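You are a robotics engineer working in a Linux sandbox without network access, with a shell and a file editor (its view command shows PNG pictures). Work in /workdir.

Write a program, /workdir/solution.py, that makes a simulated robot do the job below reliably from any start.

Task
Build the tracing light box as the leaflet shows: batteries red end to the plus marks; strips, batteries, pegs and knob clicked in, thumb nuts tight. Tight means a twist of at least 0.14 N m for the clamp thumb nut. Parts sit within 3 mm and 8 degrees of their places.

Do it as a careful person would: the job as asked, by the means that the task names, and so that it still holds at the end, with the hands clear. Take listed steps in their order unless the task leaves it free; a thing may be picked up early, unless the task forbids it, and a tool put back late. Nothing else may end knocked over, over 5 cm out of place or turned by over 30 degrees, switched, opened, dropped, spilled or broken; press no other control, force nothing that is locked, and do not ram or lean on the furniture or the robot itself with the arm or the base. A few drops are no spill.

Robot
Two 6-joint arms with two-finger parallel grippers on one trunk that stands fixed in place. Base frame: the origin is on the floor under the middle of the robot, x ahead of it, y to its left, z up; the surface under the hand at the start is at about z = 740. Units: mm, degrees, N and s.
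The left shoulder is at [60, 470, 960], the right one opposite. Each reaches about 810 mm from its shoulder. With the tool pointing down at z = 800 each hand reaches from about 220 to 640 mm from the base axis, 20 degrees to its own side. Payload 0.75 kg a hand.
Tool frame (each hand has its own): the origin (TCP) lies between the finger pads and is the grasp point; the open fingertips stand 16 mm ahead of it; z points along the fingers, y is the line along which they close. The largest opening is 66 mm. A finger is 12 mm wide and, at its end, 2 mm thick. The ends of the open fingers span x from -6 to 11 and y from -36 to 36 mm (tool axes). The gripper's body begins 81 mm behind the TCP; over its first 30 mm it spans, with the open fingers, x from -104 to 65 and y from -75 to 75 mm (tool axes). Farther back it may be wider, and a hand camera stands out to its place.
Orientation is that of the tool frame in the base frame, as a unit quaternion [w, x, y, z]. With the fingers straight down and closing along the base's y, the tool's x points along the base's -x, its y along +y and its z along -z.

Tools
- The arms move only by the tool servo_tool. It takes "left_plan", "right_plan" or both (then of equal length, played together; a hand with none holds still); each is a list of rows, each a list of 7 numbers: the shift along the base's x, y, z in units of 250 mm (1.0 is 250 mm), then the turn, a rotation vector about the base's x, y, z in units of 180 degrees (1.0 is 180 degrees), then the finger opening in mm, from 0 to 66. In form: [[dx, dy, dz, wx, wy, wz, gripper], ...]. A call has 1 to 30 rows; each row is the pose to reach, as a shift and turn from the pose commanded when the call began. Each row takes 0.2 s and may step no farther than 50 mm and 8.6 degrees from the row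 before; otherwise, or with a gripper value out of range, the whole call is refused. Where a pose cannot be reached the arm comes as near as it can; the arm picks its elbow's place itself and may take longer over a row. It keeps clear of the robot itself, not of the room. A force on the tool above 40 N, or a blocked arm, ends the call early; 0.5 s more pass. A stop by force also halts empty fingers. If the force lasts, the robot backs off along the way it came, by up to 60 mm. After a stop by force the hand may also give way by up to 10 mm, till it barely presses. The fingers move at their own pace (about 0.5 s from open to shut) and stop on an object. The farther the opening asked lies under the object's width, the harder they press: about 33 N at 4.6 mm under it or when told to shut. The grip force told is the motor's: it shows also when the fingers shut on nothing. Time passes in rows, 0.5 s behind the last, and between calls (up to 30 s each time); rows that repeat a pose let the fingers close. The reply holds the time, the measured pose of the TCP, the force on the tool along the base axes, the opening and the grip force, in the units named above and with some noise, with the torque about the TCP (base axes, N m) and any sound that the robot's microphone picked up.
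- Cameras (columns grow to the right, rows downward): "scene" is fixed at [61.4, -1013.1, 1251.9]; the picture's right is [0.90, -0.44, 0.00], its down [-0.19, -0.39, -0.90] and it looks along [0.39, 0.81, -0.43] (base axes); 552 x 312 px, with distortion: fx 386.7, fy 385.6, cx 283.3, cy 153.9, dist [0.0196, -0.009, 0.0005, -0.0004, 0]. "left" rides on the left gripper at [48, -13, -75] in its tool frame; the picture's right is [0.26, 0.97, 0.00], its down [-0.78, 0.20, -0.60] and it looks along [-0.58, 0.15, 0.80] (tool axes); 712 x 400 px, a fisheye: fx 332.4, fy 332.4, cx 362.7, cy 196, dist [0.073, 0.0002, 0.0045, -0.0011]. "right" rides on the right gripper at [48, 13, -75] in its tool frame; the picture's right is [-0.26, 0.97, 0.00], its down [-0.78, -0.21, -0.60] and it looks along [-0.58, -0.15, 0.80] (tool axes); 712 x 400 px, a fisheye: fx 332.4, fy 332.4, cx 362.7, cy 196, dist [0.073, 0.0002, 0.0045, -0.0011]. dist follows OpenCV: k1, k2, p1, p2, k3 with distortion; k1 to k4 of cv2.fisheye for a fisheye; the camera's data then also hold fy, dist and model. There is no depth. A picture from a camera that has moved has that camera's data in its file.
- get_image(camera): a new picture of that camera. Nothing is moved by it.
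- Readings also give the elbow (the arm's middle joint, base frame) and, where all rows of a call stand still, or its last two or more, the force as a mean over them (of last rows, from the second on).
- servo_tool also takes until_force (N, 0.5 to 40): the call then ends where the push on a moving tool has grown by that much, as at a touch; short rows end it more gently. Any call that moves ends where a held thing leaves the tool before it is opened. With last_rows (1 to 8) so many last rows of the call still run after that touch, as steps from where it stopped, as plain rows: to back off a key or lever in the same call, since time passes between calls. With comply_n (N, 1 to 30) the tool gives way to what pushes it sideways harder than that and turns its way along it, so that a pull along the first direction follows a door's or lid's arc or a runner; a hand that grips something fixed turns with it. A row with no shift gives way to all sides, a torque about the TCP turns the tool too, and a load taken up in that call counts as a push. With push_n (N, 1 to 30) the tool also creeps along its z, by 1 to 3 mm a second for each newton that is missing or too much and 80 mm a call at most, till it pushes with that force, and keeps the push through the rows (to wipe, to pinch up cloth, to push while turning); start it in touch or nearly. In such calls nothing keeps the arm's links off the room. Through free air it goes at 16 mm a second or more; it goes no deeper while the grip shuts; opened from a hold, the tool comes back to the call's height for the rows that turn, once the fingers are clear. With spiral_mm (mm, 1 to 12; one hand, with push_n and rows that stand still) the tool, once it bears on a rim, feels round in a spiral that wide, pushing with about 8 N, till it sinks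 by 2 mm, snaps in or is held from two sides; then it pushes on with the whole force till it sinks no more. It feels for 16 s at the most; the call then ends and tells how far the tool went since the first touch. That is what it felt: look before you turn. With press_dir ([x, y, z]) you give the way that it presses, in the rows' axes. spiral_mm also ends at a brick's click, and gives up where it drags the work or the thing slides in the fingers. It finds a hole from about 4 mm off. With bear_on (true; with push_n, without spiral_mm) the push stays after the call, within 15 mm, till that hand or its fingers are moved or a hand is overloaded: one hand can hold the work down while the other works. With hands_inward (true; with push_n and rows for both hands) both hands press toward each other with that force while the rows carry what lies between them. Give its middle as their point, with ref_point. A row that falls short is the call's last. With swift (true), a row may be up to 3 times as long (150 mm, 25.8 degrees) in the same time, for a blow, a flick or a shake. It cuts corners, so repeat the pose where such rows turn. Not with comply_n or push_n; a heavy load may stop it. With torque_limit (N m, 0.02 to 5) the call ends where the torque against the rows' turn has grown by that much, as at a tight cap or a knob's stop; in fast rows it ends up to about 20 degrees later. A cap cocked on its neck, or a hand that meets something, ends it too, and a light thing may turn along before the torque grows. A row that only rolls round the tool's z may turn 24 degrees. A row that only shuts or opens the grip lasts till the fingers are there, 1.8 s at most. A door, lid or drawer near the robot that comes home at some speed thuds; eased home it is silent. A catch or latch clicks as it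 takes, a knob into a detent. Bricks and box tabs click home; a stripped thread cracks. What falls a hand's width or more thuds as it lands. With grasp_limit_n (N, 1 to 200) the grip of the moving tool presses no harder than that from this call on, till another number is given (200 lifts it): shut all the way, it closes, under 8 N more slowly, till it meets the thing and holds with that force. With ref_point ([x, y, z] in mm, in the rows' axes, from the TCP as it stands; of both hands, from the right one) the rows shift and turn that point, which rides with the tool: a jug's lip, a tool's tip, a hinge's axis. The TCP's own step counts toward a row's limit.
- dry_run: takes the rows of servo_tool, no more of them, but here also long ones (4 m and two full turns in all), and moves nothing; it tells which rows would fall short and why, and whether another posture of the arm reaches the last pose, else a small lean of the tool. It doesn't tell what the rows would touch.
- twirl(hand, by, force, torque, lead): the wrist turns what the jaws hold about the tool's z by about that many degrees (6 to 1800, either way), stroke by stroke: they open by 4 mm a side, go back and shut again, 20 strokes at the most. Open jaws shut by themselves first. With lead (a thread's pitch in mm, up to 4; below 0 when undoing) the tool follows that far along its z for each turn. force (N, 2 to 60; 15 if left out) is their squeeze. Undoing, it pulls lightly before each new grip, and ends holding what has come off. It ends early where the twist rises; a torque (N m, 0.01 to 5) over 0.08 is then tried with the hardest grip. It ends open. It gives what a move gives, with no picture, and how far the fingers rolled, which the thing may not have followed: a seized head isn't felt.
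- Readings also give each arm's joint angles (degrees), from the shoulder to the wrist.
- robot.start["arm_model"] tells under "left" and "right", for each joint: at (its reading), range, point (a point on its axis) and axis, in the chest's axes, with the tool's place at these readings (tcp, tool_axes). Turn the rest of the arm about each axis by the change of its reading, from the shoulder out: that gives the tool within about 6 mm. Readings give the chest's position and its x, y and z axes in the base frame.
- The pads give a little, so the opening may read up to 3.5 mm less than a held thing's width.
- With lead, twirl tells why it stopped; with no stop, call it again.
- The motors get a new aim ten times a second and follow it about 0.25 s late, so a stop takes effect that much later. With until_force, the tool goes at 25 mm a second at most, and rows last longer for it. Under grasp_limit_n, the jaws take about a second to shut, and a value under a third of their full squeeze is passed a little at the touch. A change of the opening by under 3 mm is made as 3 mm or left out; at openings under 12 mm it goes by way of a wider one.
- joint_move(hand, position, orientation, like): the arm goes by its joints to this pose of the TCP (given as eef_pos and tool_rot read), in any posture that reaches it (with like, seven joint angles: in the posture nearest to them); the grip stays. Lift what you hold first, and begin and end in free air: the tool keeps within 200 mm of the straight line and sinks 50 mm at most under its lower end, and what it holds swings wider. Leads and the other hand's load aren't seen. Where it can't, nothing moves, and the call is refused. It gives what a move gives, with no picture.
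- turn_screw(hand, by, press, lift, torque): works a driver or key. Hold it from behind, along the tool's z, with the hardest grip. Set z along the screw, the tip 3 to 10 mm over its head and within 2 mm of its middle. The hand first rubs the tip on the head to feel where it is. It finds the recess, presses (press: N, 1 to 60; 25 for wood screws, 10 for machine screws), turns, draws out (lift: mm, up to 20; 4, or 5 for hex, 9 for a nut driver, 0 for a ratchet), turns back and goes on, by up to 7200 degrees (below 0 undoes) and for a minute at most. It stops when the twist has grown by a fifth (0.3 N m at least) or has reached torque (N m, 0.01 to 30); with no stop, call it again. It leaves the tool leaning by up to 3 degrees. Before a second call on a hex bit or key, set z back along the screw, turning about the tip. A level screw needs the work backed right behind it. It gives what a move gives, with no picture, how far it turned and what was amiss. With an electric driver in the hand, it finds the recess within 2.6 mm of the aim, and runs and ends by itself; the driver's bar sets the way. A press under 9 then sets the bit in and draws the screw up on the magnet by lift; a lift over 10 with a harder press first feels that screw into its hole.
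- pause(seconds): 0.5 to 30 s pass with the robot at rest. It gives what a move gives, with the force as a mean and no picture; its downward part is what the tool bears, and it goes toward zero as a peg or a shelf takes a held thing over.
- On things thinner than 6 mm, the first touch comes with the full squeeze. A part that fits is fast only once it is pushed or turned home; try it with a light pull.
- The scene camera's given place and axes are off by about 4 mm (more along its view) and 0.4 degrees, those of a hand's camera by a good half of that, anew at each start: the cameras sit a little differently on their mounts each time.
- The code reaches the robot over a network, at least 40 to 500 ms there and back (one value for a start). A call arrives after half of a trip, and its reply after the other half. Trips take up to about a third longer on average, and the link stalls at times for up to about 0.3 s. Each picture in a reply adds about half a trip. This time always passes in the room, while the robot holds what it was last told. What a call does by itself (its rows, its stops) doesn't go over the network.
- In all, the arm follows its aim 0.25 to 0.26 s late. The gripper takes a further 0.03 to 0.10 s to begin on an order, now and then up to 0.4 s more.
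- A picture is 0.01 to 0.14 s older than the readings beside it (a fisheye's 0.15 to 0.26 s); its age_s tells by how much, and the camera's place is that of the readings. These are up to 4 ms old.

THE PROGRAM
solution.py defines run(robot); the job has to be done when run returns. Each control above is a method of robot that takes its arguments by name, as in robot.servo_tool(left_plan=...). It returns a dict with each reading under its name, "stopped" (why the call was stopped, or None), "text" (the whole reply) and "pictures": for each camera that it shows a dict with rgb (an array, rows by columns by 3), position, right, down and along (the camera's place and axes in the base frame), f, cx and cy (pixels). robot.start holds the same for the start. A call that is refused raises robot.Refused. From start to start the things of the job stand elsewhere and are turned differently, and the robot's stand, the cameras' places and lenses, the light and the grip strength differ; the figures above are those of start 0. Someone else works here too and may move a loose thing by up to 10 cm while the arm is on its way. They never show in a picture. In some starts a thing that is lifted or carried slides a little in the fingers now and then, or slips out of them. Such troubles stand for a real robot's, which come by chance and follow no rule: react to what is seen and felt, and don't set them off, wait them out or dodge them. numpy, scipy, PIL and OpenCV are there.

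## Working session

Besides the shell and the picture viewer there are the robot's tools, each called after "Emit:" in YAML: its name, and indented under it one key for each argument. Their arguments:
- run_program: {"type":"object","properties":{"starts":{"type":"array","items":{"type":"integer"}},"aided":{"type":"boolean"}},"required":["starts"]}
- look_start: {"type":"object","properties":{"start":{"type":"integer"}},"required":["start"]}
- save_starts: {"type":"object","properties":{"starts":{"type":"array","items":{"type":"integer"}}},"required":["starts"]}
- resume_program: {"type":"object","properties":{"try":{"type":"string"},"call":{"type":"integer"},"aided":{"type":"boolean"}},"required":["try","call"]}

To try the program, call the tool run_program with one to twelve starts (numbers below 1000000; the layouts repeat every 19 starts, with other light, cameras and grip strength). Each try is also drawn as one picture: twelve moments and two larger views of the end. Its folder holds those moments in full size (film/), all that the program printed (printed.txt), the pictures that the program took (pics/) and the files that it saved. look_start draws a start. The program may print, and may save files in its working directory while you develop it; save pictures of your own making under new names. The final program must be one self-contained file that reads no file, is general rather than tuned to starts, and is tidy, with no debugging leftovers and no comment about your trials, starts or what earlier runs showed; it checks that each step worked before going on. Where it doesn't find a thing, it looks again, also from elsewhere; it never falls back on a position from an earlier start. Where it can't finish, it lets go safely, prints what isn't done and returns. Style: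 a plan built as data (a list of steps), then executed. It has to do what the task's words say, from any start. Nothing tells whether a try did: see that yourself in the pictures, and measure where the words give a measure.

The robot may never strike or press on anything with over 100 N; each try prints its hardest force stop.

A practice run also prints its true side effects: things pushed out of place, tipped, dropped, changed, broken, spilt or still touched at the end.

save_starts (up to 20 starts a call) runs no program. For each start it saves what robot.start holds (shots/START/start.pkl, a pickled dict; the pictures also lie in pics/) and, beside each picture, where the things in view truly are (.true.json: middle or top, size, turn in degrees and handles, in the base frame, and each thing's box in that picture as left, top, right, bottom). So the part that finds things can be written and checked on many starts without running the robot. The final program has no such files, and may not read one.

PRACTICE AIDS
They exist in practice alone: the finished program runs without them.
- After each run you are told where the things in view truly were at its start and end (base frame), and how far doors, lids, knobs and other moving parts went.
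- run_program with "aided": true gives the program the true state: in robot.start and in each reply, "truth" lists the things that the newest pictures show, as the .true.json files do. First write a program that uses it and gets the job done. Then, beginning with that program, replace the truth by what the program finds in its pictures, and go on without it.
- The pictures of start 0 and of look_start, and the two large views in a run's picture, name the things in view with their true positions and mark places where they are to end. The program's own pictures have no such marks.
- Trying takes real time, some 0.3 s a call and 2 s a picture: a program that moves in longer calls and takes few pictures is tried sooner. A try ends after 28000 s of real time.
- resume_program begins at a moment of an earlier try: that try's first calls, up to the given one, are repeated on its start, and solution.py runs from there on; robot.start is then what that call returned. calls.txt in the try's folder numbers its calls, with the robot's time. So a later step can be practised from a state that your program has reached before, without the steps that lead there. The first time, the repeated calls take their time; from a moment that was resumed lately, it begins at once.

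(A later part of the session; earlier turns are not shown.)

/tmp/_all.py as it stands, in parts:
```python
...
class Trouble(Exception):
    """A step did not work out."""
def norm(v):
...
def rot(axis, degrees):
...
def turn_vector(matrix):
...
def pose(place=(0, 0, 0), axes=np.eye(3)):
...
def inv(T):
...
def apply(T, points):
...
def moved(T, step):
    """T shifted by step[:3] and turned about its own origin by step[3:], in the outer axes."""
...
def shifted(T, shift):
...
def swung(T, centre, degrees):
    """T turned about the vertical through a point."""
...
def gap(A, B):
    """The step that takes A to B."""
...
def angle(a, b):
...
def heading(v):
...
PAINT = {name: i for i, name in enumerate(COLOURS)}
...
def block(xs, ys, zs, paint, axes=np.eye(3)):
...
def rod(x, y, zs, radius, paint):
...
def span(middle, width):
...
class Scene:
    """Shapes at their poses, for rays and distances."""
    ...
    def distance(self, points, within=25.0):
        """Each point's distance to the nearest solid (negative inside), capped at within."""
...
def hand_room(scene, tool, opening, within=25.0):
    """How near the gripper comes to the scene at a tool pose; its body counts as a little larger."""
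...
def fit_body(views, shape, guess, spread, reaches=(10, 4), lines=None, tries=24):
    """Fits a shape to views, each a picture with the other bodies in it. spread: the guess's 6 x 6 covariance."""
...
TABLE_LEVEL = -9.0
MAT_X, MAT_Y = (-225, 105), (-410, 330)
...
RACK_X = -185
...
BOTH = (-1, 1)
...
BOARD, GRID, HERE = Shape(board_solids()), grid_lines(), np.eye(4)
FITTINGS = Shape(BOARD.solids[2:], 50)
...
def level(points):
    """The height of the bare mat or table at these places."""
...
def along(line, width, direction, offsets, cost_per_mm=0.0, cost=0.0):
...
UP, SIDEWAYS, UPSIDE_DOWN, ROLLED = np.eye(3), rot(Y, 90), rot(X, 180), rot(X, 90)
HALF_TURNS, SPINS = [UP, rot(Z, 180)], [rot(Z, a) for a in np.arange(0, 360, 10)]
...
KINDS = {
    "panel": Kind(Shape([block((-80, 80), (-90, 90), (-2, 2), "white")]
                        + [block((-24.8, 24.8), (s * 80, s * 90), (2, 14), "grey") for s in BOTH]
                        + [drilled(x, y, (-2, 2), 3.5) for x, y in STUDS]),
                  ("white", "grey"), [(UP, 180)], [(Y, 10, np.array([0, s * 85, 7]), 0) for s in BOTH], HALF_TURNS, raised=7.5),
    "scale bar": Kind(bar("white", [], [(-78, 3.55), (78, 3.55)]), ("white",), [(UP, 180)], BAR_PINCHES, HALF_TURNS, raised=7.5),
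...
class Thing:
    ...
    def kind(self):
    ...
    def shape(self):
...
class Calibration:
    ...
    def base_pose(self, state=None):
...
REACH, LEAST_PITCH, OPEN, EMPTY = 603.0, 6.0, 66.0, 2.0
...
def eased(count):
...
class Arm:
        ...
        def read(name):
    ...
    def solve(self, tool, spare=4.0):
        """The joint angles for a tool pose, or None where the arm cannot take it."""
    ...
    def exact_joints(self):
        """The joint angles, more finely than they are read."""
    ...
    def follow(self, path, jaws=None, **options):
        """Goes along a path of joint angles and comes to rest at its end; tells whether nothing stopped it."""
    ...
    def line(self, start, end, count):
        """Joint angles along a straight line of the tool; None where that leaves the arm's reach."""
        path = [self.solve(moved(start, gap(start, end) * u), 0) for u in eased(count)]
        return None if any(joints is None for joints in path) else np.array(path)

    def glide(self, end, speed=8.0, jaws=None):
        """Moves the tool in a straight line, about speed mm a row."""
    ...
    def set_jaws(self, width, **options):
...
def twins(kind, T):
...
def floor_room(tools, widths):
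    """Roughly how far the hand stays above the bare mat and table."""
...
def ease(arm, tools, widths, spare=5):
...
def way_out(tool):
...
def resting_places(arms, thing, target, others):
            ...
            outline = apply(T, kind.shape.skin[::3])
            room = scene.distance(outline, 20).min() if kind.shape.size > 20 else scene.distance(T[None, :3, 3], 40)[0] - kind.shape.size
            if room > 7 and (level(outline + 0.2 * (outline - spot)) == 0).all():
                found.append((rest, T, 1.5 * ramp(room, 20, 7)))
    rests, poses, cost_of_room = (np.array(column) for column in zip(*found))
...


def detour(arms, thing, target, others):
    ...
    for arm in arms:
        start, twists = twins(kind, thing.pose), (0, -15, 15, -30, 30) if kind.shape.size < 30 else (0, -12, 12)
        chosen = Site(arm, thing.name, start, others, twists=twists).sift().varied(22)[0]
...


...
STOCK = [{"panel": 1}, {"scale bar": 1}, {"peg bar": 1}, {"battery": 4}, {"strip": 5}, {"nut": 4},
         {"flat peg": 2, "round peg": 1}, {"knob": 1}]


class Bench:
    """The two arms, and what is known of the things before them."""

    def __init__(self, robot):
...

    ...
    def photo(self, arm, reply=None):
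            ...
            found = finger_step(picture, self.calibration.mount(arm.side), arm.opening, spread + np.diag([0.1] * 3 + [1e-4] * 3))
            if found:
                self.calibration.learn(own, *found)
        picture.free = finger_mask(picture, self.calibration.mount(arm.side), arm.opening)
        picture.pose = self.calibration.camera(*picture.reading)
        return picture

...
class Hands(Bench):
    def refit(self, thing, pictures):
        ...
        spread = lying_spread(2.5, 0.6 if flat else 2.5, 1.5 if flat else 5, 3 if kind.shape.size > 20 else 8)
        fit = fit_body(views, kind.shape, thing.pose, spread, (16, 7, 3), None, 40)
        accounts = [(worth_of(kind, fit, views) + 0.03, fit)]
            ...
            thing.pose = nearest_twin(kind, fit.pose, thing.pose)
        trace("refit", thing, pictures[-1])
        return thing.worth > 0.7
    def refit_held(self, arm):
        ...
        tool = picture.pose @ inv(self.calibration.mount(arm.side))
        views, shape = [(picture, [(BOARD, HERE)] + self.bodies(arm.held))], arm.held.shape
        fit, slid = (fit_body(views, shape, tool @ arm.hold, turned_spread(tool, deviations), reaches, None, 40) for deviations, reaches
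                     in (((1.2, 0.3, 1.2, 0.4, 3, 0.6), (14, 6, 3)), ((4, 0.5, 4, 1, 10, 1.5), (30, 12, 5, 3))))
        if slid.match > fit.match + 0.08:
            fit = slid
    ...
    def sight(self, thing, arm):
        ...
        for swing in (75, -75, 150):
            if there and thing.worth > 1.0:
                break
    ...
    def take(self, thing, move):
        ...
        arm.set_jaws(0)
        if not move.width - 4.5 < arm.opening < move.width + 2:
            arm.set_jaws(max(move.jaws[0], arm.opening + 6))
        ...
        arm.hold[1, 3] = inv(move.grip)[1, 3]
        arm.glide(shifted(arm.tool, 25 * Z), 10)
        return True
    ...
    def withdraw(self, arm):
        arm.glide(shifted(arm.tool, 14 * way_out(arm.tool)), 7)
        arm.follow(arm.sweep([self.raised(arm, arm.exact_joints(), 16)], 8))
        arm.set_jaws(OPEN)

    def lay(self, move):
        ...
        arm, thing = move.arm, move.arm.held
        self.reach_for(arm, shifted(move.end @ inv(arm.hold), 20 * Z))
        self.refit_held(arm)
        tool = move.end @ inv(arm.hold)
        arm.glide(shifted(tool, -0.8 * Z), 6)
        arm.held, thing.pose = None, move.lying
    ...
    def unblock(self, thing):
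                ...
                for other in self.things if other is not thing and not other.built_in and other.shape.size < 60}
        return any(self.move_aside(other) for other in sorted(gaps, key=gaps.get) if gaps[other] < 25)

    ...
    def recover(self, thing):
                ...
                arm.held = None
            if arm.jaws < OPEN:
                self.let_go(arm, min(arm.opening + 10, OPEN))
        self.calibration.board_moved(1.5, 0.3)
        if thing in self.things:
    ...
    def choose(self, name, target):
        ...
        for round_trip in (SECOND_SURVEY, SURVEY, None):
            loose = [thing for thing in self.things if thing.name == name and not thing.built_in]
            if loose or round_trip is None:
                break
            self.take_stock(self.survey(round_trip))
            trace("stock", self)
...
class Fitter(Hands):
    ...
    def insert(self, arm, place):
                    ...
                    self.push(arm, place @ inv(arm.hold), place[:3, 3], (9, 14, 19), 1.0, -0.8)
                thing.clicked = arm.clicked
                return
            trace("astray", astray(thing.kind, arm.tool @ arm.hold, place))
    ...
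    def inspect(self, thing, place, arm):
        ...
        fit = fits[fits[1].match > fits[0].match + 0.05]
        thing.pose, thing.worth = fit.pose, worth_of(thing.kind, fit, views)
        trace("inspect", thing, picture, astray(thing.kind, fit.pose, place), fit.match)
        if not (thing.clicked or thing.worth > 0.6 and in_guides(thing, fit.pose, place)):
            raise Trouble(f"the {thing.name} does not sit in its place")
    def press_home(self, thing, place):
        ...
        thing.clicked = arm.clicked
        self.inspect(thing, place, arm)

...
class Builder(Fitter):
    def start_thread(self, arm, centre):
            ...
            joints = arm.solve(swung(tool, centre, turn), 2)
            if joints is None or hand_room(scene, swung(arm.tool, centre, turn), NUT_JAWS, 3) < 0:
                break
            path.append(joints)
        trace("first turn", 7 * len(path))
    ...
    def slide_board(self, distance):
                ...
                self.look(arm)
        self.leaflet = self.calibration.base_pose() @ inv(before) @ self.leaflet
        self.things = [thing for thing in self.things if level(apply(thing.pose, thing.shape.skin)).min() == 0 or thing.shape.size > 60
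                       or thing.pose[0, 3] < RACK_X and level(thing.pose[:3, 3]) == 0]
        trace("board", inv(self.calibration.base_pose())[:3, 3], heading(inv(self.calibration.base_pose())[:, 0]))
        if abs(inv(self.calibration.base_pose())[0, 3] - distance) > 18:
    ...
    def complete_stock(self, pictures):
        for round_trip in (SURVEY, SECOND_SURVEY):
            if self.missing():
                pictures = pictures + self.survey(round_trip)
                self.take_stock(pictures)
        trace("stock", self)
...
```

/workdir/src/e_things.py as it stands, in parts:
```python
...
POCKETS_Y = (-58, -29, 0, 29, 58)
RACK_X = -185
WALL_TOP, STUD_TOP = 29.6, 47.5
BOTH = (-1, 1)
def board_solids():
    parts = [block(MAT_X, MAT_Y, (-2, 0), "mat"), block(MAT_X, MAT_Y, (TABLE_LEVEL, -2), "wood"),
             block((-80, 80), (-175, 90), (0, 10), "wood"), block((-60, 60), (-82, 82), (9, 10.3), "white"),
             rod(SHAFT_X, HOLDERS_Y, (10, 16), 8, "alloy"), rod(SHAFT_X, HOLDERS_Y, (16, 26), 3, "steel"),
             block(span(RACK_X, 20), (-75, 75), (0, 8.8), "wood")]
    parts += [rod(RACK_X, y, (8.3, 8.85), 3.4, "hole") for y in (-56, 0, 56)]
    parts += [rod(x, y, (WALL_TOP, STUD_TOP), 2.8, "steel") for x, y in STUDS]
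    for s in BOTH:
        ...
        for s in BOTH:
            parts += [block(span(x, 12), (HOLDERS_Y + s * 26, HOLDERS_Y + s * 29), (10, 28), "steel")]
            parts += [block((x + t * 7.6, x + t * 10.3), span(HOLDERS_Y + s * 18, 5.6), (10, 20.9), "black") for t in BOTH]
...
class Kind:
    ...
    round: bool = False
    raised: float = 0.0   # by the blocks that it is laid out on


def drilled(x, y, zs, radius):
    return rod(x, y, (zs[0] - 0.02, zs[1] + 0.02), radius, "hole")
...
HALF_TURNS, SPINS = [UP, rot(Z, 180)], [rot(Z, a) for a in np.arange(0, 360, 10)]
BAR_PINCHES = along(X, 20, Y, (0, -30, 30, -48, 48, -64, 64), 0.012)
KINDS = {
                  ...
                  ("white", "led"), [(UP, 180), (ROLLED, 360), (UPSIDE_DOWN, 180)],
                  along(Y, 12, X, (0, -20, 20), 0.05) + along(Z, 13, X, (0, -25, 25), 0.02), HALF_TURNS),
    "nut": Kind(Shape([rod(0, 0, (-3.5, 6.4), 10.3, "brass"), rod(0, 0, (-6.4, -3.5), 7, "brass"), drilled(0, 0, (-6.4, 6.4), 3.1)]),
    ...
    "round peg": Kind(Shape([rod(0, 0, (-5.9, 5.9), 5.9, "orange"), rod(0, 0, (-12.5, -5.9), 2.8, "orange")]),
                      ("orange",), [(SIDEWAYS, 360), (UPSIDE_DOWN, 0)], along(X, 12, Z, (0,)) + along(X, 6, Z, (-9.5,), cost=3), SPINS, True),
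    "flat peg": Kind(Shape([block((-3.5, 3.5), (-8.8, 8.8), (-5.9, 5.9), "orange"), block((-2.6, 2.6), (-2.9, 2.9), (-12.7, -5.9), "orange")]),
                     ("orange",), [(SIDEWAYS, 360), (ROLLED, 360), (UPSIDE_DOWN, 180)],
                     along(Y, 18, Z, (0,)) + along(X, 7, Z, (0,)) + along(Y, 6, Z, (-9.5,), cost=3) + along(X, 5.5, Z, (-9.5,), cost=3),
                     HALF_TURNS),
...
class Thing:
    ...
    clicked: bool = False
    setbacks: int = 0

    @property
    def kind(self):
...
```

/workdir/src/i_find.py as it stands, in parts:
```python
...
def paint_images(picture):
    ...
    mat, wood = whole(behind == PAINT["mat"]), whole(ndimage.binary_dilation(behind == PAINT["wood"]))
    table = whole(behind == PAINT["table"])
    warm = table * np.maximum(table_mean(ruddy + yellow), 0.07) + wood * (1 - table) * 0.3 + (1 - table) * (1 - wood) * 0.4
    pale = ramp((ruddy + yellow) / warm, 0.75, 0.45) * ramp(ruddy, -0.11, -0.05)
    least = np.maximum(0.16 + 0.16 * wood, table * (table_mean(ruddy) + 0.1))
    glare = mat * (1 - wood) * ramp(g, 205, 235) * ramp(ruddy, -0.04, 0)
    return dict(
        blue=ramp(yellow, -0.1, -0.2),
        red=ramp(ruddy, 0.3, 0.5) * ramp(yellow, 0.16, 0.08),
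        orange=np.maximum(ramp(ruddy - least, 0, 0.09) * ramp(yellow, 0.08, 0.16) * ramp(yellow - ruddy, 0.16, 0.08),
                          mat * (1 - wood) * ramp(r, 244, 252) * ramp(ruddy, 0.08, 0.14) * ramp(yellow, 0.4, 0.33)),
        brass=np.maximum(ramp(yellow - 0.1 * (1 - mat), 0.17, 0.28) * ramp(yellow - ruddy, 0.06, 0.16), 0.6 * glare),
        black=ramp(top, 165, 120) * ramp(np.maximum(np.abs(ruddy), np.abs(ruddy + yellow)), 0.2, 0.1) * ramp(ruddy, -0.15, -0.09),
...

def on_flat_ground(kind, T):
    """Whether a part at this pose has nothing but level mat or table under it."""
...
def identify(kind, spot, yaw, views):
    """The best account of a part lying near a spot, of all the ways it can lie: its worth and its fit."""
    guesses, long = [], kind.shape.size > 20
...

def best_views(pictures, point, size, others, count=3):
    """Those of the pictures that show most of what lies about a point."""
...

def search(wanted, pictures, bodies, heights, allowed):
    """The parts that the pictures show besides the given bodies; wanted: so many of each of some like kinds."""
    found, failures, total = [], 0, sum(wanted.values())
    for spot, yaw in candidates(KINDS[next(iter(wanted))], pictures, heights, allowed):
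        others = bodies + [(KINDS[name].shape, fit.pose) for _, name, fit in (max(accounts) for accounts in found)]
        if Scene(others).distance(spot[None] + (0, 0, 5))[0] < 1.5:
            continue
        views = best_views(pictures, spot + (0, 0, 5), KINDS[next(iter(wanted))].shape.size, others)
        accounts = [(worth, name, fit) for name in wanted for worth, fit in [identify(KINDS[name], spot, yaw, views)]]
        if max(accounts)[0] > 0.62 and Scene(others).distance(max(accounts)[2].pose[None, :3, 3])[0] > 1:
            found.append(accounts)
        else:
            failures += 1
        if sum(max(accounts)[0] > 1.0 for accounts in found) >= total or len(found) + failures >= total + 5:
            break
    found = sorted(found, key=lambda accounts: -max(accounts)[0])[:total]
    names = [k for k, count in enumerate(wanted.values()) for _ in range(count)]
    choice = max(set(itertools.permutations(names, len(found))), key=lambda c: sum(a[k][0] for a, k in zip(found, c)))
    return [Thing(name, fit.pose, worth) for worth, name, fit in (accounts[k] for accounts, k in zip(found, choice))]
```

View /workdir/v/a.png

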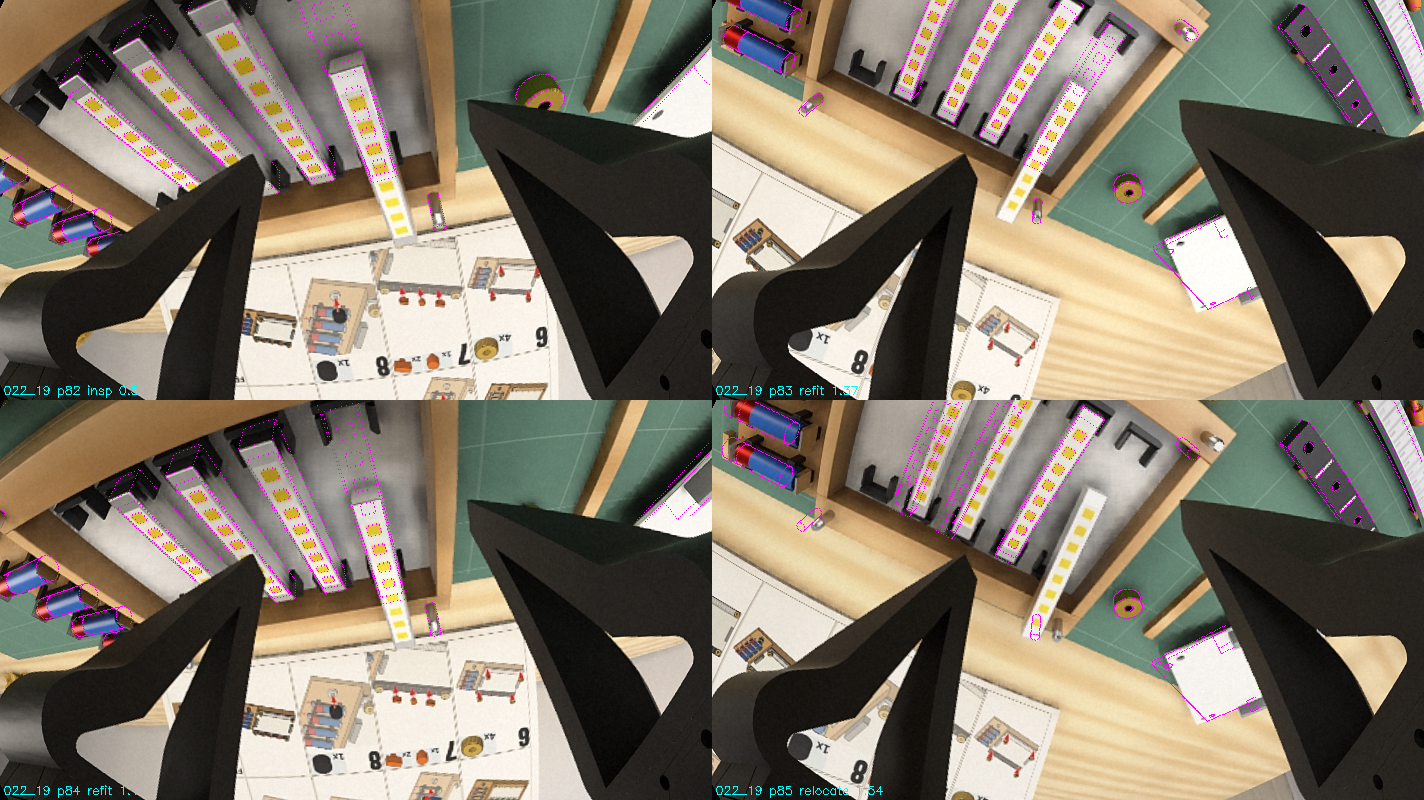

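```bash
cd /workdir; cat dev/ed.py; ./py - <<'E'
from ed import *
# ---- things
sub('e_things','''    raised: float = 0.0   # by the blocks that it is laid out on
''','''    raised: float = 0.0   # by the blocks that it is laid out on
    pitch: float = 0.0    # of a row of like marks along its x
    sockets: tuple = ()   # places where it may stand upright in the rack
''')
sub('e_things','''BAR_PINCHES =''','''PEG_SOCKETS = tuple((RACK_X, y, 14.7) for y in RACK_HOLES)
BAR_PINCHES =''')
sub('e_things','RACK_X = -185\n','RACK_X, RACK_HOLES = -185, (-56, 0, 56)\nRACK = block(span(RACK_X, 20), (-75, 75), (0, 8.8), "wood")\n')
sub('e_things','''"steel"),
             block(span(RACK_X, 20), (-75, 75), (0, 8.8), "wood")]''','''"steel")]''')
sub('e_things','''(TABLE_LEVEL, -2), "wood"),
''','''(TABLE_LEVEL, -2), "wood"), RACK,
''')
sub('e_things','for y in (-56, 0, 56)]\n    parts += [rod(x, y, (WALL','for y in RACK_HOLES]\n    parts += [rod(x, y, (WALL')
sub('e_things','along(Y, 12, X, (0, -20, 20), 0.05) + along(Z, 13, X, (0, -25, 25), 0.02), HALF_TURNS),','along(Y, 12, X, (0, -20, 20), 0.1) + along(Z, 13, X, (0, -25, 25), 0.02), HALF_TURNS, pitch=10),')
sub('e_things','along(X, 6, Z, (-9.5,), cost=3), SPINS, True),','along(X, 6, Z, (-9.5,), cost=3),\n                      SPINS, True, sockets=PEG_SOCKETS),')
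sub('e_things','[(SIDEWAYS, 360), (ROLLED, 360), (UPSIDE_DOWN, 180)],\n                     along(Y, 18','[(SIDEWAYS, 360), (ROLLED, 360), (UPSIDE_DOWN, 180), (rot(X, 49), 360)],\n                     along(Y, 18')
sub('e_things','''cost=3),
                     HALF_TURNS),''','''cost=3),
                     HALF_TURNS, sockets=PEG_SOCKETS),''')
sub('e_things','''    setbacks: int = 0
''','''    setbacks: int = 0
    ambiguous: bool = False     # whether the pictures would also allow it to lie another way up
''')
# ---- find
sub('i_find','''    table = whole(behind == PAINT["table"])
    warm = table * np.maximum(table_mean(ruddy + yellow), 0.07) + wood * (1 - table) * 0.3 + (1 - table) * (1 - wood) * 0.4
    pale = ramp((ruddy + yellow) / warm, 0.75, 0.45) * ramp(ruddy, -0.11, -0.05)
    least = np.maximum(0.16 + 0.16 * wood, table * (table_mean(ruddy) + 0.1))
''','''    table = whole(behind == PAINT["table"])
    warm = table * np.maximum(table_mean(ruddy + yellow), 0.07) + wood * (1 - table) * 0.3 + (1 - table) * (1 - wood) * 0.4
    least = np.maximum(0.16 + 0.16 * wood, table * (table_mean(ruddy) + 0.1))
    on_rack = ((solid == 2) & (normal[:, 2] > 0.7)).reshape(behind.shape)
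    bare = on_rack & picture.free[1::4, 1::4] & (ruddy[1::4, 1::4] > 0)
    if bare.sum() > 20:
        rack = whole(ndimage.binary_dilation(on_rack))
        warm += rack * (np.clip(np.quantile((ruddy + yellow)[1::4, 1::4][bare], 0.4), 0.07, 0.3) - warm)
        least += rack * (np.clip(np.median(ruddy[1::4, 1::4][bare]) + 0.08, 0.16, 0.32) - least)
    pale = ramp((ruddy + yellow) / warm, 0.75, 0.45) * ramp(ruddy, -0.11, -0.05)
''')
between('i_find','def on_flat_ground','def best_views','''def among_fittings(kind, T):
    """Whether a part at this pose lies on, in or against what stands on the board."""
    under = apply(T, kind.shape.skin * 1.1)
    under[:, 2] = level(under) + 4
    return Scene([(FITTINGS, HERE)]).distance(under, 5).min() < 2


def on_flat_ground(kind, T):
    """Whether a part at this pose has nothing but level mat or table under it."""
    return not kind.raised and np.ptp(level(apply(T, kind.shape.skin * 1.1))) == 0 and not among_fittings(kind, T)


def worth_of(kind, fit, views):
    """How well the views bear out a fit. Among the pale fittings, a strip needs its LEDs to be seen."""
    marks = marked(kind, fit.pose, views)
    return (evidence(kind, fit.pose, views)[0] + 0.6 * fit.match + 0.25 * marks - 0.003 * askew(kind, fit.pose)
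            - 0.03 * (fit.pose[2, 2] < -0.7) - 0.4 * (kind.pitch and marks < 0.3 and among_fittings(kind, fit.pose)))


def fit_part(kind, views, guess, spread, reaches, tries=40, colour_weight=0.6):
    """Fits a part; one with a row of like marks is also tried whole marks farther along."""
    def merit(fit):
        return fit.match + colour_weight * evidence(kind, fit.pose, views)[0]
    best = fit_body(views, kind.shape, guess, spread, reaches, None, tries)
    for way in BOTH if kind.pitch else ():
        for _ in range(5):
            other = fit_body(views, kind.shape, best.pose @ pose(way * kind.pitch * X), spread / 4, (8, 3), None, 10)
            if merit(other) < merit(best) + 0.04:
                break
            best = other
    return best


def identify(kind, spot, yaw, views):
    """Accounts of a part lying near a spot, in the likeliest of the ways it can lie: the worth and the fit of each."""
    guesses, long = [], kind.shape.size > 20
    for rest, (axes, period) in enumerate(kind.rests):
        for turn in yaw + np.arange(0, max(period, 1), 180 if long else 30):
            lying = rot(Z, turn) @ axes
            points = kind.shape.skin @ lying.T
            T = pose(spot - np.r_[(points.min(0) + points.max(0))[:2] / 2, points[:, 2].min()], lying)
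            score, shift = evidence(kind, T, views[:2])
            guess = score, T, rest
            if not long:
                guess = max(guess, (evidence(kind, shifted(T, shift), views[:2])[0], shifted(T, shift), rest), key=lambda g: g[0])
            guesses.append(guess)
    for socket, turn in itertools.product(kind.sockets, (0,) if kind.round else range(0, 180, 20)):
        if norm((socket - spot)[:2]) < 12:
            guesses.append((evidence(kind, pose(socket, rot(Z, turn)), views[:2])[0], pose(socket, rot(Z, turn)), -1))
    guesses.sort(key=lambda guess: -guess[0])
    tried, accounts = [], []
    for score, T, rest in guesses:
        if tried and (score < max(0.1, guesses[0][0] - 0.3) or tried.count(rest) >= (2 if long else 3)):
            continue
        tried.append(rest)
        place, lift, lean = (0.6, 0.6, 1.5) if rest < 0 else (2, 0.8, 1.5) if on_flat_ground(kind, T) else (2, 4, 7)
        fit = fit_part(kind, views, T, lying_spread(place * (1 + long), lift, lean, 6 if long else 12), (10, 4), 24)
        accounts.append((worth_of(kind, fit, views) + 0.12 * (rest < 0), fit))
    return accounts


def best_of(accounts):
    return max(accounts, key=lambda account: account[0])


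''')
between('i_find','def search','@@@END','''def search(wanted, pictures, bodies, heights, allowed):
    """The parts that the pictures show besides the given bodies; wanted: so many of each of some like kinds."""
    found, failures, total, like = [], 0, sum(wanted.values()), KINDS[next(iter(wanted))]
    for spot, yaw in candidates(like, pictures, heights, allowed):
        others = bodies + [(KINDS[name].shape, fit.pose) for _, name, fit in map(best_of, found)]
        if Scene(others).distance(spot[None] + (0, 0, 5))[0] < 1.5:
            continue
        views = best_views(pictures, spot + (0, 0, 5), like.shape.size, others)
        accounts = [(worth, name, fit) for name in wanted for worth, fit in [best_of(identify(KINDS[name], spot, yaw, views))]]
        if best_of(accounts)[0] > 0.62 and Scene(others).distance(best_of(accounts)[2].pose[None, :3, 3])[0] > 1:
            found.append(accounts)
        else:
            failures += 1
        if sum(best_of(accounts)[0] > 1.0 for accounts in found) >= total or len(found) + failures >= total + 7:
            break
    found = sorted(found, key=lambda accounts: -best_of(accounts)[0])[:total]
    names = [k for k, count in enumerate(wanted.values()) for _ in range(count)]
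    choice = max(set(itertools.permutations(names, len(found))), key=lambda c: sum(a[k][0] for a, k in zip(found, c)))
    return [Thing(name, fit.pose, worth) for worth, name, fit in (accounts[k] for accounts, k in zip(found, choice))]
''') if False else None
s=open('/workdir/src/i_find.py').read()
s=s.replace('''    found, failures, total = [], 0, sum(wanted.values())
    for spot, yaw in candidates(KINDS[next(iter(wanted))], pictures, heights, allowed):''','''    found, failures, total, like = [], 0, sum(wanted.values()), KINDS[next(iter(wanted))]
    for spot, yaw in candidates(like, pictures, heights, allowed):''').replace('KINDS[next(iter(wanted))].shape.size','like.shape.size').replace('in (max(accounts) for accounts in found)]','in map(best_of, found)]').replace('max(accounts)[','best_of(accounts)[').replace('in [identify(KINDS[name], spot, yaw, views)]]','in [best_of(identify(KINDS[name], spot, yaw, views))]]').replace('total + 5','total + 7')
open('/workdir/src/i_find.py','w').write(s)
E
grep -n "solids\[" src/*.py dev/pv.py; tail -20 src/i_find.py
```

```text
def sub(f,a,b):
    f='/workdir/'+(f if '/' in f else 'src/'+f); s=open(f).read(); assert a in s,(f,a); open(f,'w').write(s.replace(a,b,1))
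def between(f,a,z,b):
    f='/workdir/'+(f if '/' in f else 'src/'+f); s=open(f).read(); i=s.index(a); j=s.index(z,i+1) if z else len(s); open(f,'w').write(s[:i]+b+s[j:])
src/e_things.py:52:FITTINGS = Shape(BOARD.solids[2:], 50)
dev/pv.py:13:        im=wire(p,own+[(KINDS[m].shape,U) for m,U in p.bodies if not n or m!=n or norm(U[:3,3]-T[:3,3])>25]+[(Shape(BOARD.solids[4:14]),HERE)],1); k=1 if len(todo)<5 else .72; im=cv2.resize(im,None,fx=k,fy=k,interpolation=cv2.INTER_AREA)

def search(wanted, pictures, bodies, heights, allowed):
    """The parts that the pictures show besides the given bodies; wanted: so many of each of some like kinds."""
    found, failures, total = [], 0, sum(wanted.values())
    for spot, yaw in candidates(KINDS[next(iter(wanted))], pictures, heights, allowed):
        others = bodies + [(KINDS[name].shape, fit.pose) for _, name, fit in (max(accounts) for accounts in found)]
        if Scene(others).distance(spot[None] + (0, 0, 5))[0] < 1.5:
            continue
        views = best_views(pictures, spot + (0, 0, 5), KINDS[next(iter(wanted))].shape.size, others)
        accounts = [(worth, name, fit) for name in wanted for worth, fit in [identify(KINDS[name], spot, yaw, views)]]
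        if max(accounts)[0] > 0.62 and Scene(others).distance(max(accounts)[2].pose[None, :3, 3])[0] > 1:
            found.append(accounts)
        else:
            failures += 1
        if sum(max(accounts)[0] > 1.0 for accounts in found) >= total or len(found) + failures >= total + 5:
            break
    found = sorted(found, key=lambda accounts: -max(accounts)[0])[:total]
    names = [k for k, count in enumerate(wanted.values()) for _ in range(count)]
    choice = max(set(itertools.permutations(names, len(found))), key=lambda c: sum(a[k][0] for a, k in zip(found, c)))
    return [Thing(name, fit.pose, worth) for worth, name, fit in (accounts[k] for accounts, k in zip(found, choice))]Traceback (most recent call last):
  File "<stdin>", line 3, in <module>
  File "/workdir/dev/ed.py", line 2, in sub
    f='/workdir/'+(f if '/' in f else 'src/'+f); s=open(f).read(); assert a in s,(f,a); open(f,'w').write(s.replace(a,b,1))
                                                   ~~~~^^^
FileNotFoundError: [Errno 2] No such file or directory: '/workdir/src/e_things'
```

```bash
cd /workdir; cat > dev/ed.py <<'E'
def path(f): return '/workdir/'+(f if '/' in f else 'src/'+f)+('' if f.endswith('.py') else '.py')
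def sub(f,a,b):
    f=path(f); s=open(f).read()
    if a not in s: print('NOT FOUND',f,a[:70]); return
    open(f,'w').write(s.replace(a,b,1))
def between(f,a,z,b):
    f=path(f); s=open(f).read()
    if a not in s: print('NOT FOUND',f,a[:70]); return
    i=s.index(a); j=s.index(z,i+1) if z else len(s); open(f,'w').write(s[:i]+b+s[j:])
E
ls -t /tmp/bash_jobs.*/ | head -3; d=$(ls -td /tmp/bash_jobs.*/* | sed -n 2p); ls $d; git --version
```

```text
c3430f09abd9
C0.pkl
P.json
__pycache__
boxfit.py
build.py
dev
ex.py
fing.py
geo.py
grid.py
kin0.py
kinfit.py
lg
lib.py
mont.py
o1.py
pics
poses.pkl
py
runs
shots
solution.py
src
start0
t1.py
t2.py
tt.py
tt2.py
v
zoom.pybash: git: command not found
```

```bash
cd /workdir; mkdir -p bak; cp -r src bak/src_022; cat > /tmp/e.py <<'E'
from ed import *
sub('e_things','''    raised: float = 0.0   # by the blocks that it is laid out on
''','''    raised: float = 0.0   # by the blocks that it is laid out on
    pitch: float = 0.0    # of a row of like marks along its x
    sockets: tuple = ()   # places where it may stand upright in the rack
''')
sub('e_things','''BAR_PINCHES =''','''PEG_SOCKETS = tuple((RACK_X, y, 14.7) for y in RACK_HOLES)
BAR_PINCHES =''')
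sub('e_things','RACK_X = -185\n','RACK_X, RACK_HOLES = -185, (-56, 0, 56)\nRACK = 2    # which of the board\'s solids it is\n')
sub('e_things','''"steel"),
             block(span(RACK_X, 20), (-75, 75), (0, 8.8), "wood")]''','''"steel")]''')
sub('e_things','''(TABLE_LEVEL, -2), "wood"),
''','''(TABLE_LEVEL, -2), "wood"),
             block(span(RACK_X, 20), (-75, 75), (0, 8.8), "wood"),
''')
sub('e_things','for y in (-56, 0, 56)]\n    parts += [rod(x, y, (WALL','for y in RACK_HOLES]\n    parts += [rod(x, y, (WALL')
sub('e_things','along(Y, 12, X, (0, -20, 20), 0.05) + along(Z, 13, X, (0, -25, 25), 0.02), HALF_TURNS),','along(Y, 12, X, (0, -20, 20), 0.1) + along(Z, 13, X, (0, -25, 25), 0.02), HALF_TURNS, pitch=10),')
sub('e_things','along(X, 6, Z, (-9.5,), cost=3), SPINS, True),','along(X, 6, Z, (-9.5,), cost=3),\n                      SPINS, True, sockets=PEG_SOCKETS),')
sub('e_things','[(SIDEWAYS, 360), (ROLLED, 360), (UPSIDE_DOWN, 180)],\n                     along(Y, 18','[(SIDEWAYS, 360), (ROLLED, 360), (UPSIDE_DOWN, 180), (rot(X, 49), 360)],\n                     along(Y, 18')
sub('e_things','''cost=3),
                     HALF_TURNS),''','''cost=3),
                     HALF_TURNS, sockets=PEG_SOCKETS),''')
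sub('e_things','''    setbacks: int = 0
''','''    setbacks: int = 0
    ambiguous: bool = False     # whether the pictures would also allow it to lie another way up
''')
sub('i_find','''    pale = ramp((ruddy + yellow) / warm, 0.75, 0.45) * ramp(ruddy, -0.11, -0.05)
    least = np.maximum(0.16 + 0.16 * wood, table * (table_mean(ruddy) + 0.1))
''','''    least = np.maximum(0.16 + 0.16 * wood, table * (table_mean(ruddy) + 0.1))
    on_rack = ((solid == RACK) & (normal[:, 2] > 0.7)).reshape(behind.shape)
    bare = on_rack & picture.free[1::4, 1::4] & (ruddy[1::4, 1::4] > 0)
    if bare.sum() > 20:
        rack = whole(ndimage.binary_dilation(on_rack))
        warm += rack * (np.clip(np.quantile((ruddy + yellow)[1::4, 1::4][bare], 0.4), 0.07, 0.3) - warm)
        least += rack * (np.clip(np.median(ruddy[1::4, 1::4][bare]) + 0.08, 0.16, 0.32) - least)
    pale = ramp((ruddy + yellow) / warm, 0.75, 0.45) * ramp(ruddy, -0.11, -0.05)
''')
between('i_find','def on_flat_ground','def identify','''def among_fittings(kind, T):
    """Whether a part at this pose lies on, in or against what stands on the board."""
    under = apply(T, kind.shape.skin * 1.1)
    under[:, 2] = level(under) + 4
    return Scene([(FITTINGS, HERE)]).distance(under, 5).min() < 2


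def on_flat_ground(kind, T):
    """Whether a part at this pose has nothing but level mat or table under it."""
    return not kind.raised and np.ptp(level(apply(T, kind.shape.skin * 1.1))) == 0 and not among_fittings(kind, T)


def worth_of(kind, fit, views):
    """How well the views bear out a fit. Among the pale fittings, a strip needs its LEDs to be seen."""
    marks = marked(kind, fit.pose, views)
    return (evidence(kind, fit.pose, views)[0] + 0.6 * fit.match + 0.25 * marks - 0.003 * askew(kind, fit.pose)
            - 0.03 * (fit.pose[2, 2] < -0.7) - 0.4 * (kind.pitch and marks < 0.3 and among_fittings(kind, fit.pose)))


def fit_part(kind, views, guess, spread, reaches, tries=40, colour_weight=0.6):
    """Fits a part; one with a row of like marks is also tried whole marks farther along."""
    def merit(fit):
        return fit.match + colour_weight * evidence(kind, fit.pose, views)[0]
    best = fit_body(views, kind.shape, guess, spread, reaches, None, tries)
    for way in BOTH if kind.pitch else ():
        for _ in range(5):
            other = fit_body(views, kind.shape, best.pose @ pose(way * kind.pitch * X), spread / 4, (8, 3), None, 10)
            if merit(other) < merit(best) + 0.04:
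                break
            best = other
    return best


def best_of(accounts):
    return max(accounts, key=lambda account: account[0])


''')
sub('i_find','"""The best account of a part lying near a spot, of all the ways it can lie: its worth and its fit."""','"""Accounts of a part lying near a spot, in the likeliest of the ways it can lie: the worth and the fit of each."""')
between('i_find','    guesses.sort(','def best_views','''    for socket, turn in itertools.product(kind.sockets, (0,) if kind.round else range(0, 180, 20)):
        if norm((socket - spot)[:2]) < 12:
            guesses.append((evidence(kind, pose(socket, rot(Z, turn)), views[:2])[0], pose(socket, rot(Z, turn)), -1))
    guesses.sort(key=lambda guess: -guess[0])
    tried, accounts = [], []
    for score, T, rest in guesses:
        if tried and (score < max(0.1, guesses[0][0] - 0.3) or tried.count(rest) >= (2 if long else 3)):
            continue
        tried.append(rest)
        place, lift, lean = (0.6, 0.6, 1.5) if rest < 0 else (2, 0.8, 1.5) if on_flat_ground(kind, T) else (2, 4, 7)
        fit = fit_part(kind, views, T, lying_spread(place * (1 + long), lift, lean, 6 if long else 12), (10, 4), 24)
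        accounts.append((worth_of(kind, fit, views) + 0.12 * (rest < 0), fit))
    return accounts


''')
s=open('/workdir/src/i_find.py').read()
s=s.replace('''    found, failures, total = [], 0, sum(wanted.values())
    for spot, yaw in candidates(KINDS[next(iter(wanted))], pictures, heights, allowed):''','''    found, failures, total, like = [], 0, sum(wanted.values()), KINDS[next(iter(wanted))]
    for spot, yaw in candidates(like, pictures, heights, allowed):''').replace('KINDS[next(iter(wanted))].shape.size','like.shape.size').replace('in (max(accounts) for accounts in found)]','in map(best_of, found)]').replace('max(accounts)[','best_of(accounts)[').replace('in [identify(KINDS[name], spot, yaw, views)]]','in [best_of(identify(KINDS[name], spot, yaw, views))]]').replace('total + 5','total + 7')
open('/workdir/src/i_find.py','w').write(s)

# ---- hands
between('l_hands','        fit = fit_body(views, kind.shape, thing.pose, spread','        trace("refit"','''        fit = fit_part(kind, views, thing.pose, spread, (16, 7, 3))
        accounts = [(worth_of(kind, fit, views) + 0.03, fit)]
        if len(kind.rests) > 1 and (kind.shape.size < 20 or accounts[0][0] < 1.25):
            points = apply(fit.pose, kind.shape.skin)
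            spot = np.r_[(points.min(0) + points.max(0))[:2] / 2, level(fit.pose[:3, 3]) if flat else points[:, 2].min()]
            accounts += identify(kind, spot, heading(fit.pose[:, 0]), views)
        thing.worth, fit = best_of(accounts)
        thing.ambiguous = any(worth > thing.worth - 0.06 and angle(other.pose[:3, 2], fit.pose[:3, 2]) > 35 for worth, other in accounts)
        if thing.worth > 0.7:
            thing.pose = nearest_twin(kind, fit.pose, thing.pose)
''')
between('l_hands','        views, shape = [(picture','        if slid.match','''        views, kind = [(picture, [(BOARD, HERE)] + self.bodies(arm.held))], arm.held.kind
        fit = fit_body(views, kind.shape, tool @ arm.hold, turned_spread(tool, (1.2, 0.3, 1.2, 0.4, 3, 0.6)), (14, 6, 3), None, 40)
        slid = fit_part(kind, views, tool @ arm.hold, turned_spread(tool, (4, 0.5, 4, 1, 10, 1.5)), (30, 12, 5, 3), 40, 0.2)
''')
sub('l_hands','if there and thing.worth > 1.0:','if there and thing.worth > 1.0 and not thing.ambiguous:')
sub('l_hands','''        if found:
            thing.pose, thing.worth = found[0].pose, found[0].worth
''','''        if found:
            thing.pose = found[0].pose
            self.refit(thing, pictures)
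''')
between('l_hands','        if not move.width - 4.5','        arm.glide(shifted(arm.tool, 25','''        twist = norm(turn_vector(tool @ inv(move.grip) @ inv(nearest_twin(thing.kind, thing.pose, move.start))))
        if not move.width - 4.5 < arm.opening < move.width + 2 + 0.15 * twist:
            arm.set_jaws(max(move.jaws[0], arm.opening + 5))
            thing.setbacks += 1
            raise Trouble(f"the fingers missed the {thing.name}")
        squared = twist < 8 or arm.opening < move.width + 0.5
        taken = tool @ inv(move.grip) if squared else nearest_twin(thing.kind, thing.pose, move.start)
        arm.held, arm.hold = thing, inv(arm.tool) @ taken
        arm.hold[1, 3] = inv(move.grip)[1, 3]
''')
sub('l_hands','''        self.reach_for(arm, shifted(move.end @ inv(arm.hold), 20 * Z))
        self.refit_held(arm)
        tool = move.end @ inv(arm.hold)
''','''        self.reach_for(arm, shifted(move.end @ move.grip, 20 * Z))
        self.refit_held(arm)
        tool = move.end @ inv(arm.hold)
        if norm(gap(tool, move.end @ move.grip)[3:]) > 12 or arm.solve(tool, 1) is None:
            axes = (move.end @ move.grip @ arm.hold)[:3, :3]
            tool = set_down(thing.kind, move.end[:3, 3], axes) @ inv(arm.hold)
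        tool[2, 3] += max(0.4 - floor_room(tool, move.width), 0)
''')
sub('l_hands','''            if arm.jaws < OPEN:
                self.let_go(arm, min(arm.opening + 10, OPEN))
''','''            if arm.jaws < OPEN:
                self.let_go(arm, arm.jaws or (arm.opening + 7) * (arm.opening > EMPTY))
''')
sub('l_hands','''        return any(self.move_aside(other) for other in sorted(gaps, key=gaps.get) if gaps[other] < 25)''','''        return any(self.move_aside(other) for other in sorted(gaps, key=gaps.get) if gaps[other] < 22)''')
sub('l_hands','''            loose = [thing for thing in self.things if thing.name == name and not thing.built_in]
            if loose or round_trip is None:
                break
''','''            self.duds += [thing for thing in self.things if thing.setbacks > 2 and not thing.built_in]
            self.things = [thing for thing in self.things if thing not in self.duds]
            loose = [thing for thing in self.things if thing.name == name and not thing.built_in]
            if loose or round_trip is None:
                break
''')
sub('j_plan','''            room = scene.distance(outline, 20).min() if kind.shape.size > 20 else scene.distance(T[None, :3, 3], 40)[0] - kind.shape.size''','''            room = scene.distance(outline, 30).min() if kind.shape.size > 20 else scene.distance(T[None, :3, 3], 45)[0] - kind.shape.size''')
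sub('j_plan','''found.append((rest, T, 1.5 * ramp(room, 20, 7)))''','''found.append((rest, T, 15 * ramp(room, 28, 7) if target is None else 1.5 * ramp(room, 20, 7)))''')
sub('j_plan','''twists = twins(kind, thing.pose), (0, -15, 15, -30, 30) if kind.shape.size < 30 else (0, -12, 12)''','''twists = twins(kind, thing.pose), (0, -15, 15, -30, 30) if kind.shape.size < 30 else (0, -12, 12)''')
sub('g_arm','''        path = [self.solve(moved(start, gap(start, end) * u), 0) for u in eased(count)]''','''        path = [self.solve(moved(start, gap(start, end) * u), -3.5) for u in eased(count)]''')
sub('l_hands','''        arm.glide(shifted(arm.tool, 14 * way_out(arm.tool)), 7)
        arm.follow(''','''        for by in (14, 9, 4):
            if arm.solve(shifted(arm.tool, by * way_out(arm.tool)), -3) is not None:
                arm.glide(shifted(arm.tool, by * way_out(arm.tool)), 7)
                break
        arm.follow(''')
sub('l_hands','''self.raised(arm, arm.exact_joints(), 16)], 8))
        arm.set_jaws(OPEN)''','''self.raised(arm, arm.exact_joints(), 30 - by)], 8))
        arm.set_jaws(OPEN)''')
sub('n_nuts','''            if joints is None or hand_room(scene, swung(arm.tool, centre, turn), NUT_JAWS, 3) < 0:
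                break
''','''            above = arm.solve(shifted(swung(tool, centre, turn), 18 * Z), 2)
            if joints is None or above is None or hand_room(scene, swung(arm.tool, centre, turn), NUT_JAWS, 3) < 0:
                break
''')
sub('m_seat','''        thing.pose, thing.worth = fit.pose, worth_of(thing.kind, fit, views)
        trace("inspect"''','''        thing.pose, thing.worth = fit.pose, worth_of(thing.kind, fit, views)
        thing.clicked |= seat.clicks and arm.clicked
        trace("inspect"''')
sub('m_seat','''        thing.clicked = arm.clicked
        self.inspect(thing, place, arm)''','''        self.inspect(thing, place, arm)''')
between('n_nuts','        self.leaflet = self.calibration.base_pose() @ inv(before)','        trace("board"','''        left_behind = self.calibration.base_pose() @ inv(before)
        self.leaflet = left_behind @ self.leaflet
        for thing in list(self.things):
            levels = level(apply(thing.pose, thing.shape.skin))
            if levels.max() < 0 and thing.pose[0, 3] > MAT_X[0]:
                thing.pose = left_behind @ thing.pose
            elif levels.min() < 0 and thing.shape.size < 60 and not (thing.pose[0, 3] < RACK_X and level(thing.pose[:3, 3]) == 0):
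                self.things.remove(thing)
''')
sub('n_nuts','''            if self.missing():
                pictures = pictures + self.survey(round_trip)
''','''            self.things = [thing for thing in self.things if thing.worth > SURE]
            if self.missing():
                pictures = pictures + self.survey(round_trip)
''')
sub('k_world','''

class Bench:''','''
SURE = 0.9    # the worth above which a part counts as found


class Bench:''')
sub('k_world','{"knob": 1}]\n\nSURE','{"knob": 1}]\nSURE')
E
./py /tmp/e.py; cat lib.py | head; python build.py 99; grep -h "stock" runs/02[0-2]*/log.txt | cut -c1-200 | sort | uniq | head -30
```

```text
import sys; sys.path.insert(0,'/workdir')
import build,pickle,time
open('/tmp/_all.py','w').write(build.source())
exec(compile(build.source(),'/tmp/_all.py','exec'))
np.set_printoptions(precision=2,suppress=True,linewidth=170)
def save(f,im): cv2.imwrite(f,np.ascontiguousarray(im[...,::-1]))
def tile(ims,cols,f='/workdir/v/a.png'):
    h=max(i.shape[0] for i in ims);w=max(i.shape[1] for i in ims)
    W=np.zeros((h*((len(ims)+cols-1)//cols),w*cols,3),np.uint8)
    for k,i in enumerate(ims): W[k//cols*h:k//cols*h+i.shape[0],k%cols*w:k%cols*w+i.shape[1]]=i
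128#68 stock missing [] weak ['knob [-123.6 -420.1   -3.6] t2 w0.91']
143#76 stock missing [] weak ['round peg [-224.3 -244.6    5.5] t93 w0.95', 'flat peg [-185.4    1.9   17.8] t83 w0.63']
145#66 stock missing [] weak ['strip [-182.4  -27.4   10.2] t94 w0.73']
1830#801 stock missing [{'flat peg': 1}] weak []
1874#823 stock missing [] weak ['flat peg [-185.     0.9   15.2] t179 w0.65']
214#97 stock missing [{'knob': 1}] weak []
2339#907 stock missing [] weak []
41#24 stock missing [] weak []
42#24 stock missing [] weak ['knob [-162.  -425.9   -0.6] t2 w0.83']
42#24 stock missing [] weak ['round peg [-224.3 -244.6    5.5] t93 w0.95', 'flat peg [-185.4    1.9   17.8] t83 w0.63']
43#24 stock missing [] weak ['flat peg [-185.5    1.5   17.5] t80 w0.65']
48#24 stock missing [] weak ['strip [-182.4  -27.4   10.2] t94 w0.73']
49#24 stock missing [] weak ['knob [ -17.1 -419.     1.2] t96 w0.92']
49#24 stock missing [] weak []
```

```bash
cd /workdir; cat > /tmp/e.py <<'E'
from ed import *
sub('l_hands','if norm(gap(tool, move.end @ move.grip)[3:]) > 12 or arm.solve(tool, 1) is None:','if abs(gap(tool, move.end @ move.grip)[5]) > 12 or np.isinf(ease(arm, tool[None], move.width, 1)[0]):')
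E
./py /tmp/e.py; cat > /tmp/t1.py <<'E'
from off import *
np.set_printoptions(precision=1,suppress=True,linewidth=200)
def lie(t): return f'{t.name} {t.pose[:3,3]} t{angle(t.pose[:3,2],Z):.0f} w{t.worth:.2f} {"AMB"*t.ambiguous}'
def tryit(run,step,ids,reloc=False):
    ps=[pic(run,i) for i in ids]; b=bench(run,step,ids[-1]); n,T=ps[-1].held
    t=min((t for t in b.things if t.name==n),key=lambda t:norm((t.pose-T)[:3,3])); t.pose=T; t0=time.time()
    ok=b.refit(t,ps); print(run,ids,ok,lie(t),'%.1fs'%(time.time()-t0))
    if reloc or not ok: print('   reloc',b.relocate(t,ps,130),lie(t),'%.1fs'%(time.time()-t0))
for i in (51,52,53,58,66,72,76,83): tryit('022_19',9,[i])
for ids in ([77],[77,78,79,80],[105],[106,107],[110],[114,115,116],[118]): tryit('022_26',10,ids)
for ids in ([170],[170,171,172,173],[206],[206,207,208],[211],[212],[224],[231],[177]): tryit('022_23',20 if ids[0]>182 else 19,ids)
for run in ('022_26','022_23','022_19','022_29'):
    b=bench(run,0); ps=[pic(run,i) for i in range(10)]; b.leaflet=bench(run,1).leaflet; t0=time.time(); b.take_stock(ps); print(run,'%.0fs'%(time.time()-t0),b.missing(),[lie(t) for t in b.things if t.worth<1.1 or t.name in('flat peg',)])
E
./py /tmp/t1.py
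```

```text
022_19 [51] True strip [-106.6 -562.6   -1.6] t1 w1.29  0.3s
022_19 [52] True strip [-107.6 -561.7   -2. ] t7 w1.40  0.1s
022_19 [53] True strip [-106.9 -541.9   -1.8] t1 w1.07 AMB 0.4s
022_19 [58] True strip [  50.9 -373.8   17.9] t16 w1.48  0.1s
022_19 [66] True strip [  95.4 -238.1    8.1] t2 w1.49  0.2s
022_19 [72] True strip [ 110.  -245.4    9.1] t12 w1.51  0.1s
022_19 [76] True strip [  69.2 -248.    16.8] t13 w0.79  0.3s
022_19 [83] True strip [13.6 56.  30.1] t12 w1.44  0.2s
022_26 [77] False strip [-182.   -25.3    6.5] t91 w0.48 AMB 0.3s
   reloc True strip [-183.8   18.6   13.8] t91 w0.68 AMB 2.2s
022_26 [77, 78, 79, 80] False strip [-181.1  -27.     2.8] t177 w0.40  1.1s
   reloc False strip [-181.1  -27.     2.8] t177 w0.40  2.9s
022_26 [105] True strip [-183.1   53.8   12.9] t91 w0.87 AMB 0.3s
022_26 [106, 107] False strip [-181.1   27.4    2.9] t90 w0.38 AMB 0.6s
   reloc False strip [-181.1   27.4    2.9] t90 w0.38 AMB 3.8s
022_26 [110] False strip [-3.  14.1 13.6] t89 w0.42 AMB 0.5s
   reloc True strip [-13.4  69.   17.5] t179 w0.74 AMB 3.0s
022_26 [114, 115, 116] False strip [-2.1 13.4  6.2] t86 w0.70  0.9s
   reloc False strip [-2.1 13.4  6.2] t86 w0.70  6.3s
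022_26 [118] False strip [  1.8 -44.7  10.8] t94 w0.57 AMB 0.5s
   reloc True strip [ 2.9 18.1 16.6] t11 w1.24  2.0s
022_23 [170] True flat peg [-184.6    0.4   14.5] t2 w1.18  0.6s
022_23 [170, 171, 172, 173] True flat peg [-184.8    0.7   14.9] t1 w1.22  1.5s
022_23 [206] True flat peg [-185.     0.3   15. ] t1 w1.35  0.5s
022_23 [206, 207, 208] True flat peg [-185.     0.8   14.7] t1 w1.38  1.1s
022_23 [211] True flat peg [-134.5 -389.    10.3] t49 w1.26 AMB 0.4s
022_23 [212] True flat peg [-134.6 -388.9   10.3] t49 w1.26  0.4s
022_23 [224] True flat peg [-131.8   28.4    8.8] t91 w1.29  0.5s
022_23 [231] True flat peg [-131.    -6.7    8.7] t90 w0.79  0.7s
022_23 [177] True flat peg [-200.2  215.4    3.3] t90 w1.11  0.5s
022_26 14s [{'strip': 1}] ['flat peg [-35.2 120.1   3.8] t90 w1.04 ', 'flat peg [-157.9   18.1    3.9] t90 w1.02 ']
022_23 12s [] ['nut [-217.  -295.8    6.5] t2 w1.03 ', 'flat peg [-207.3   17.     3.4] t90 w1.17 ', 'flat peg [-184.9    0.1   15.1] t1 w1.12 ', 'round peg [-224.2 -244.3    5.1] t94 w1.04 ']
022_19 12s [{'round peg': 1}] ['flat peg [-212.    22.6    3.4] t90 w1.24 ', 'flat peg [-157.9   54.4    4. ] t90 w1.12 ']
022_29 16s [] ['flat peg [ 82.3 136.4   3.6] t90 w1.14 ', 'flat peg [-52.7 116.1   3.8] t90 w0.82 ', 'knob [ -17.1 -419.     1.2] t96 w0.92 ']
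```

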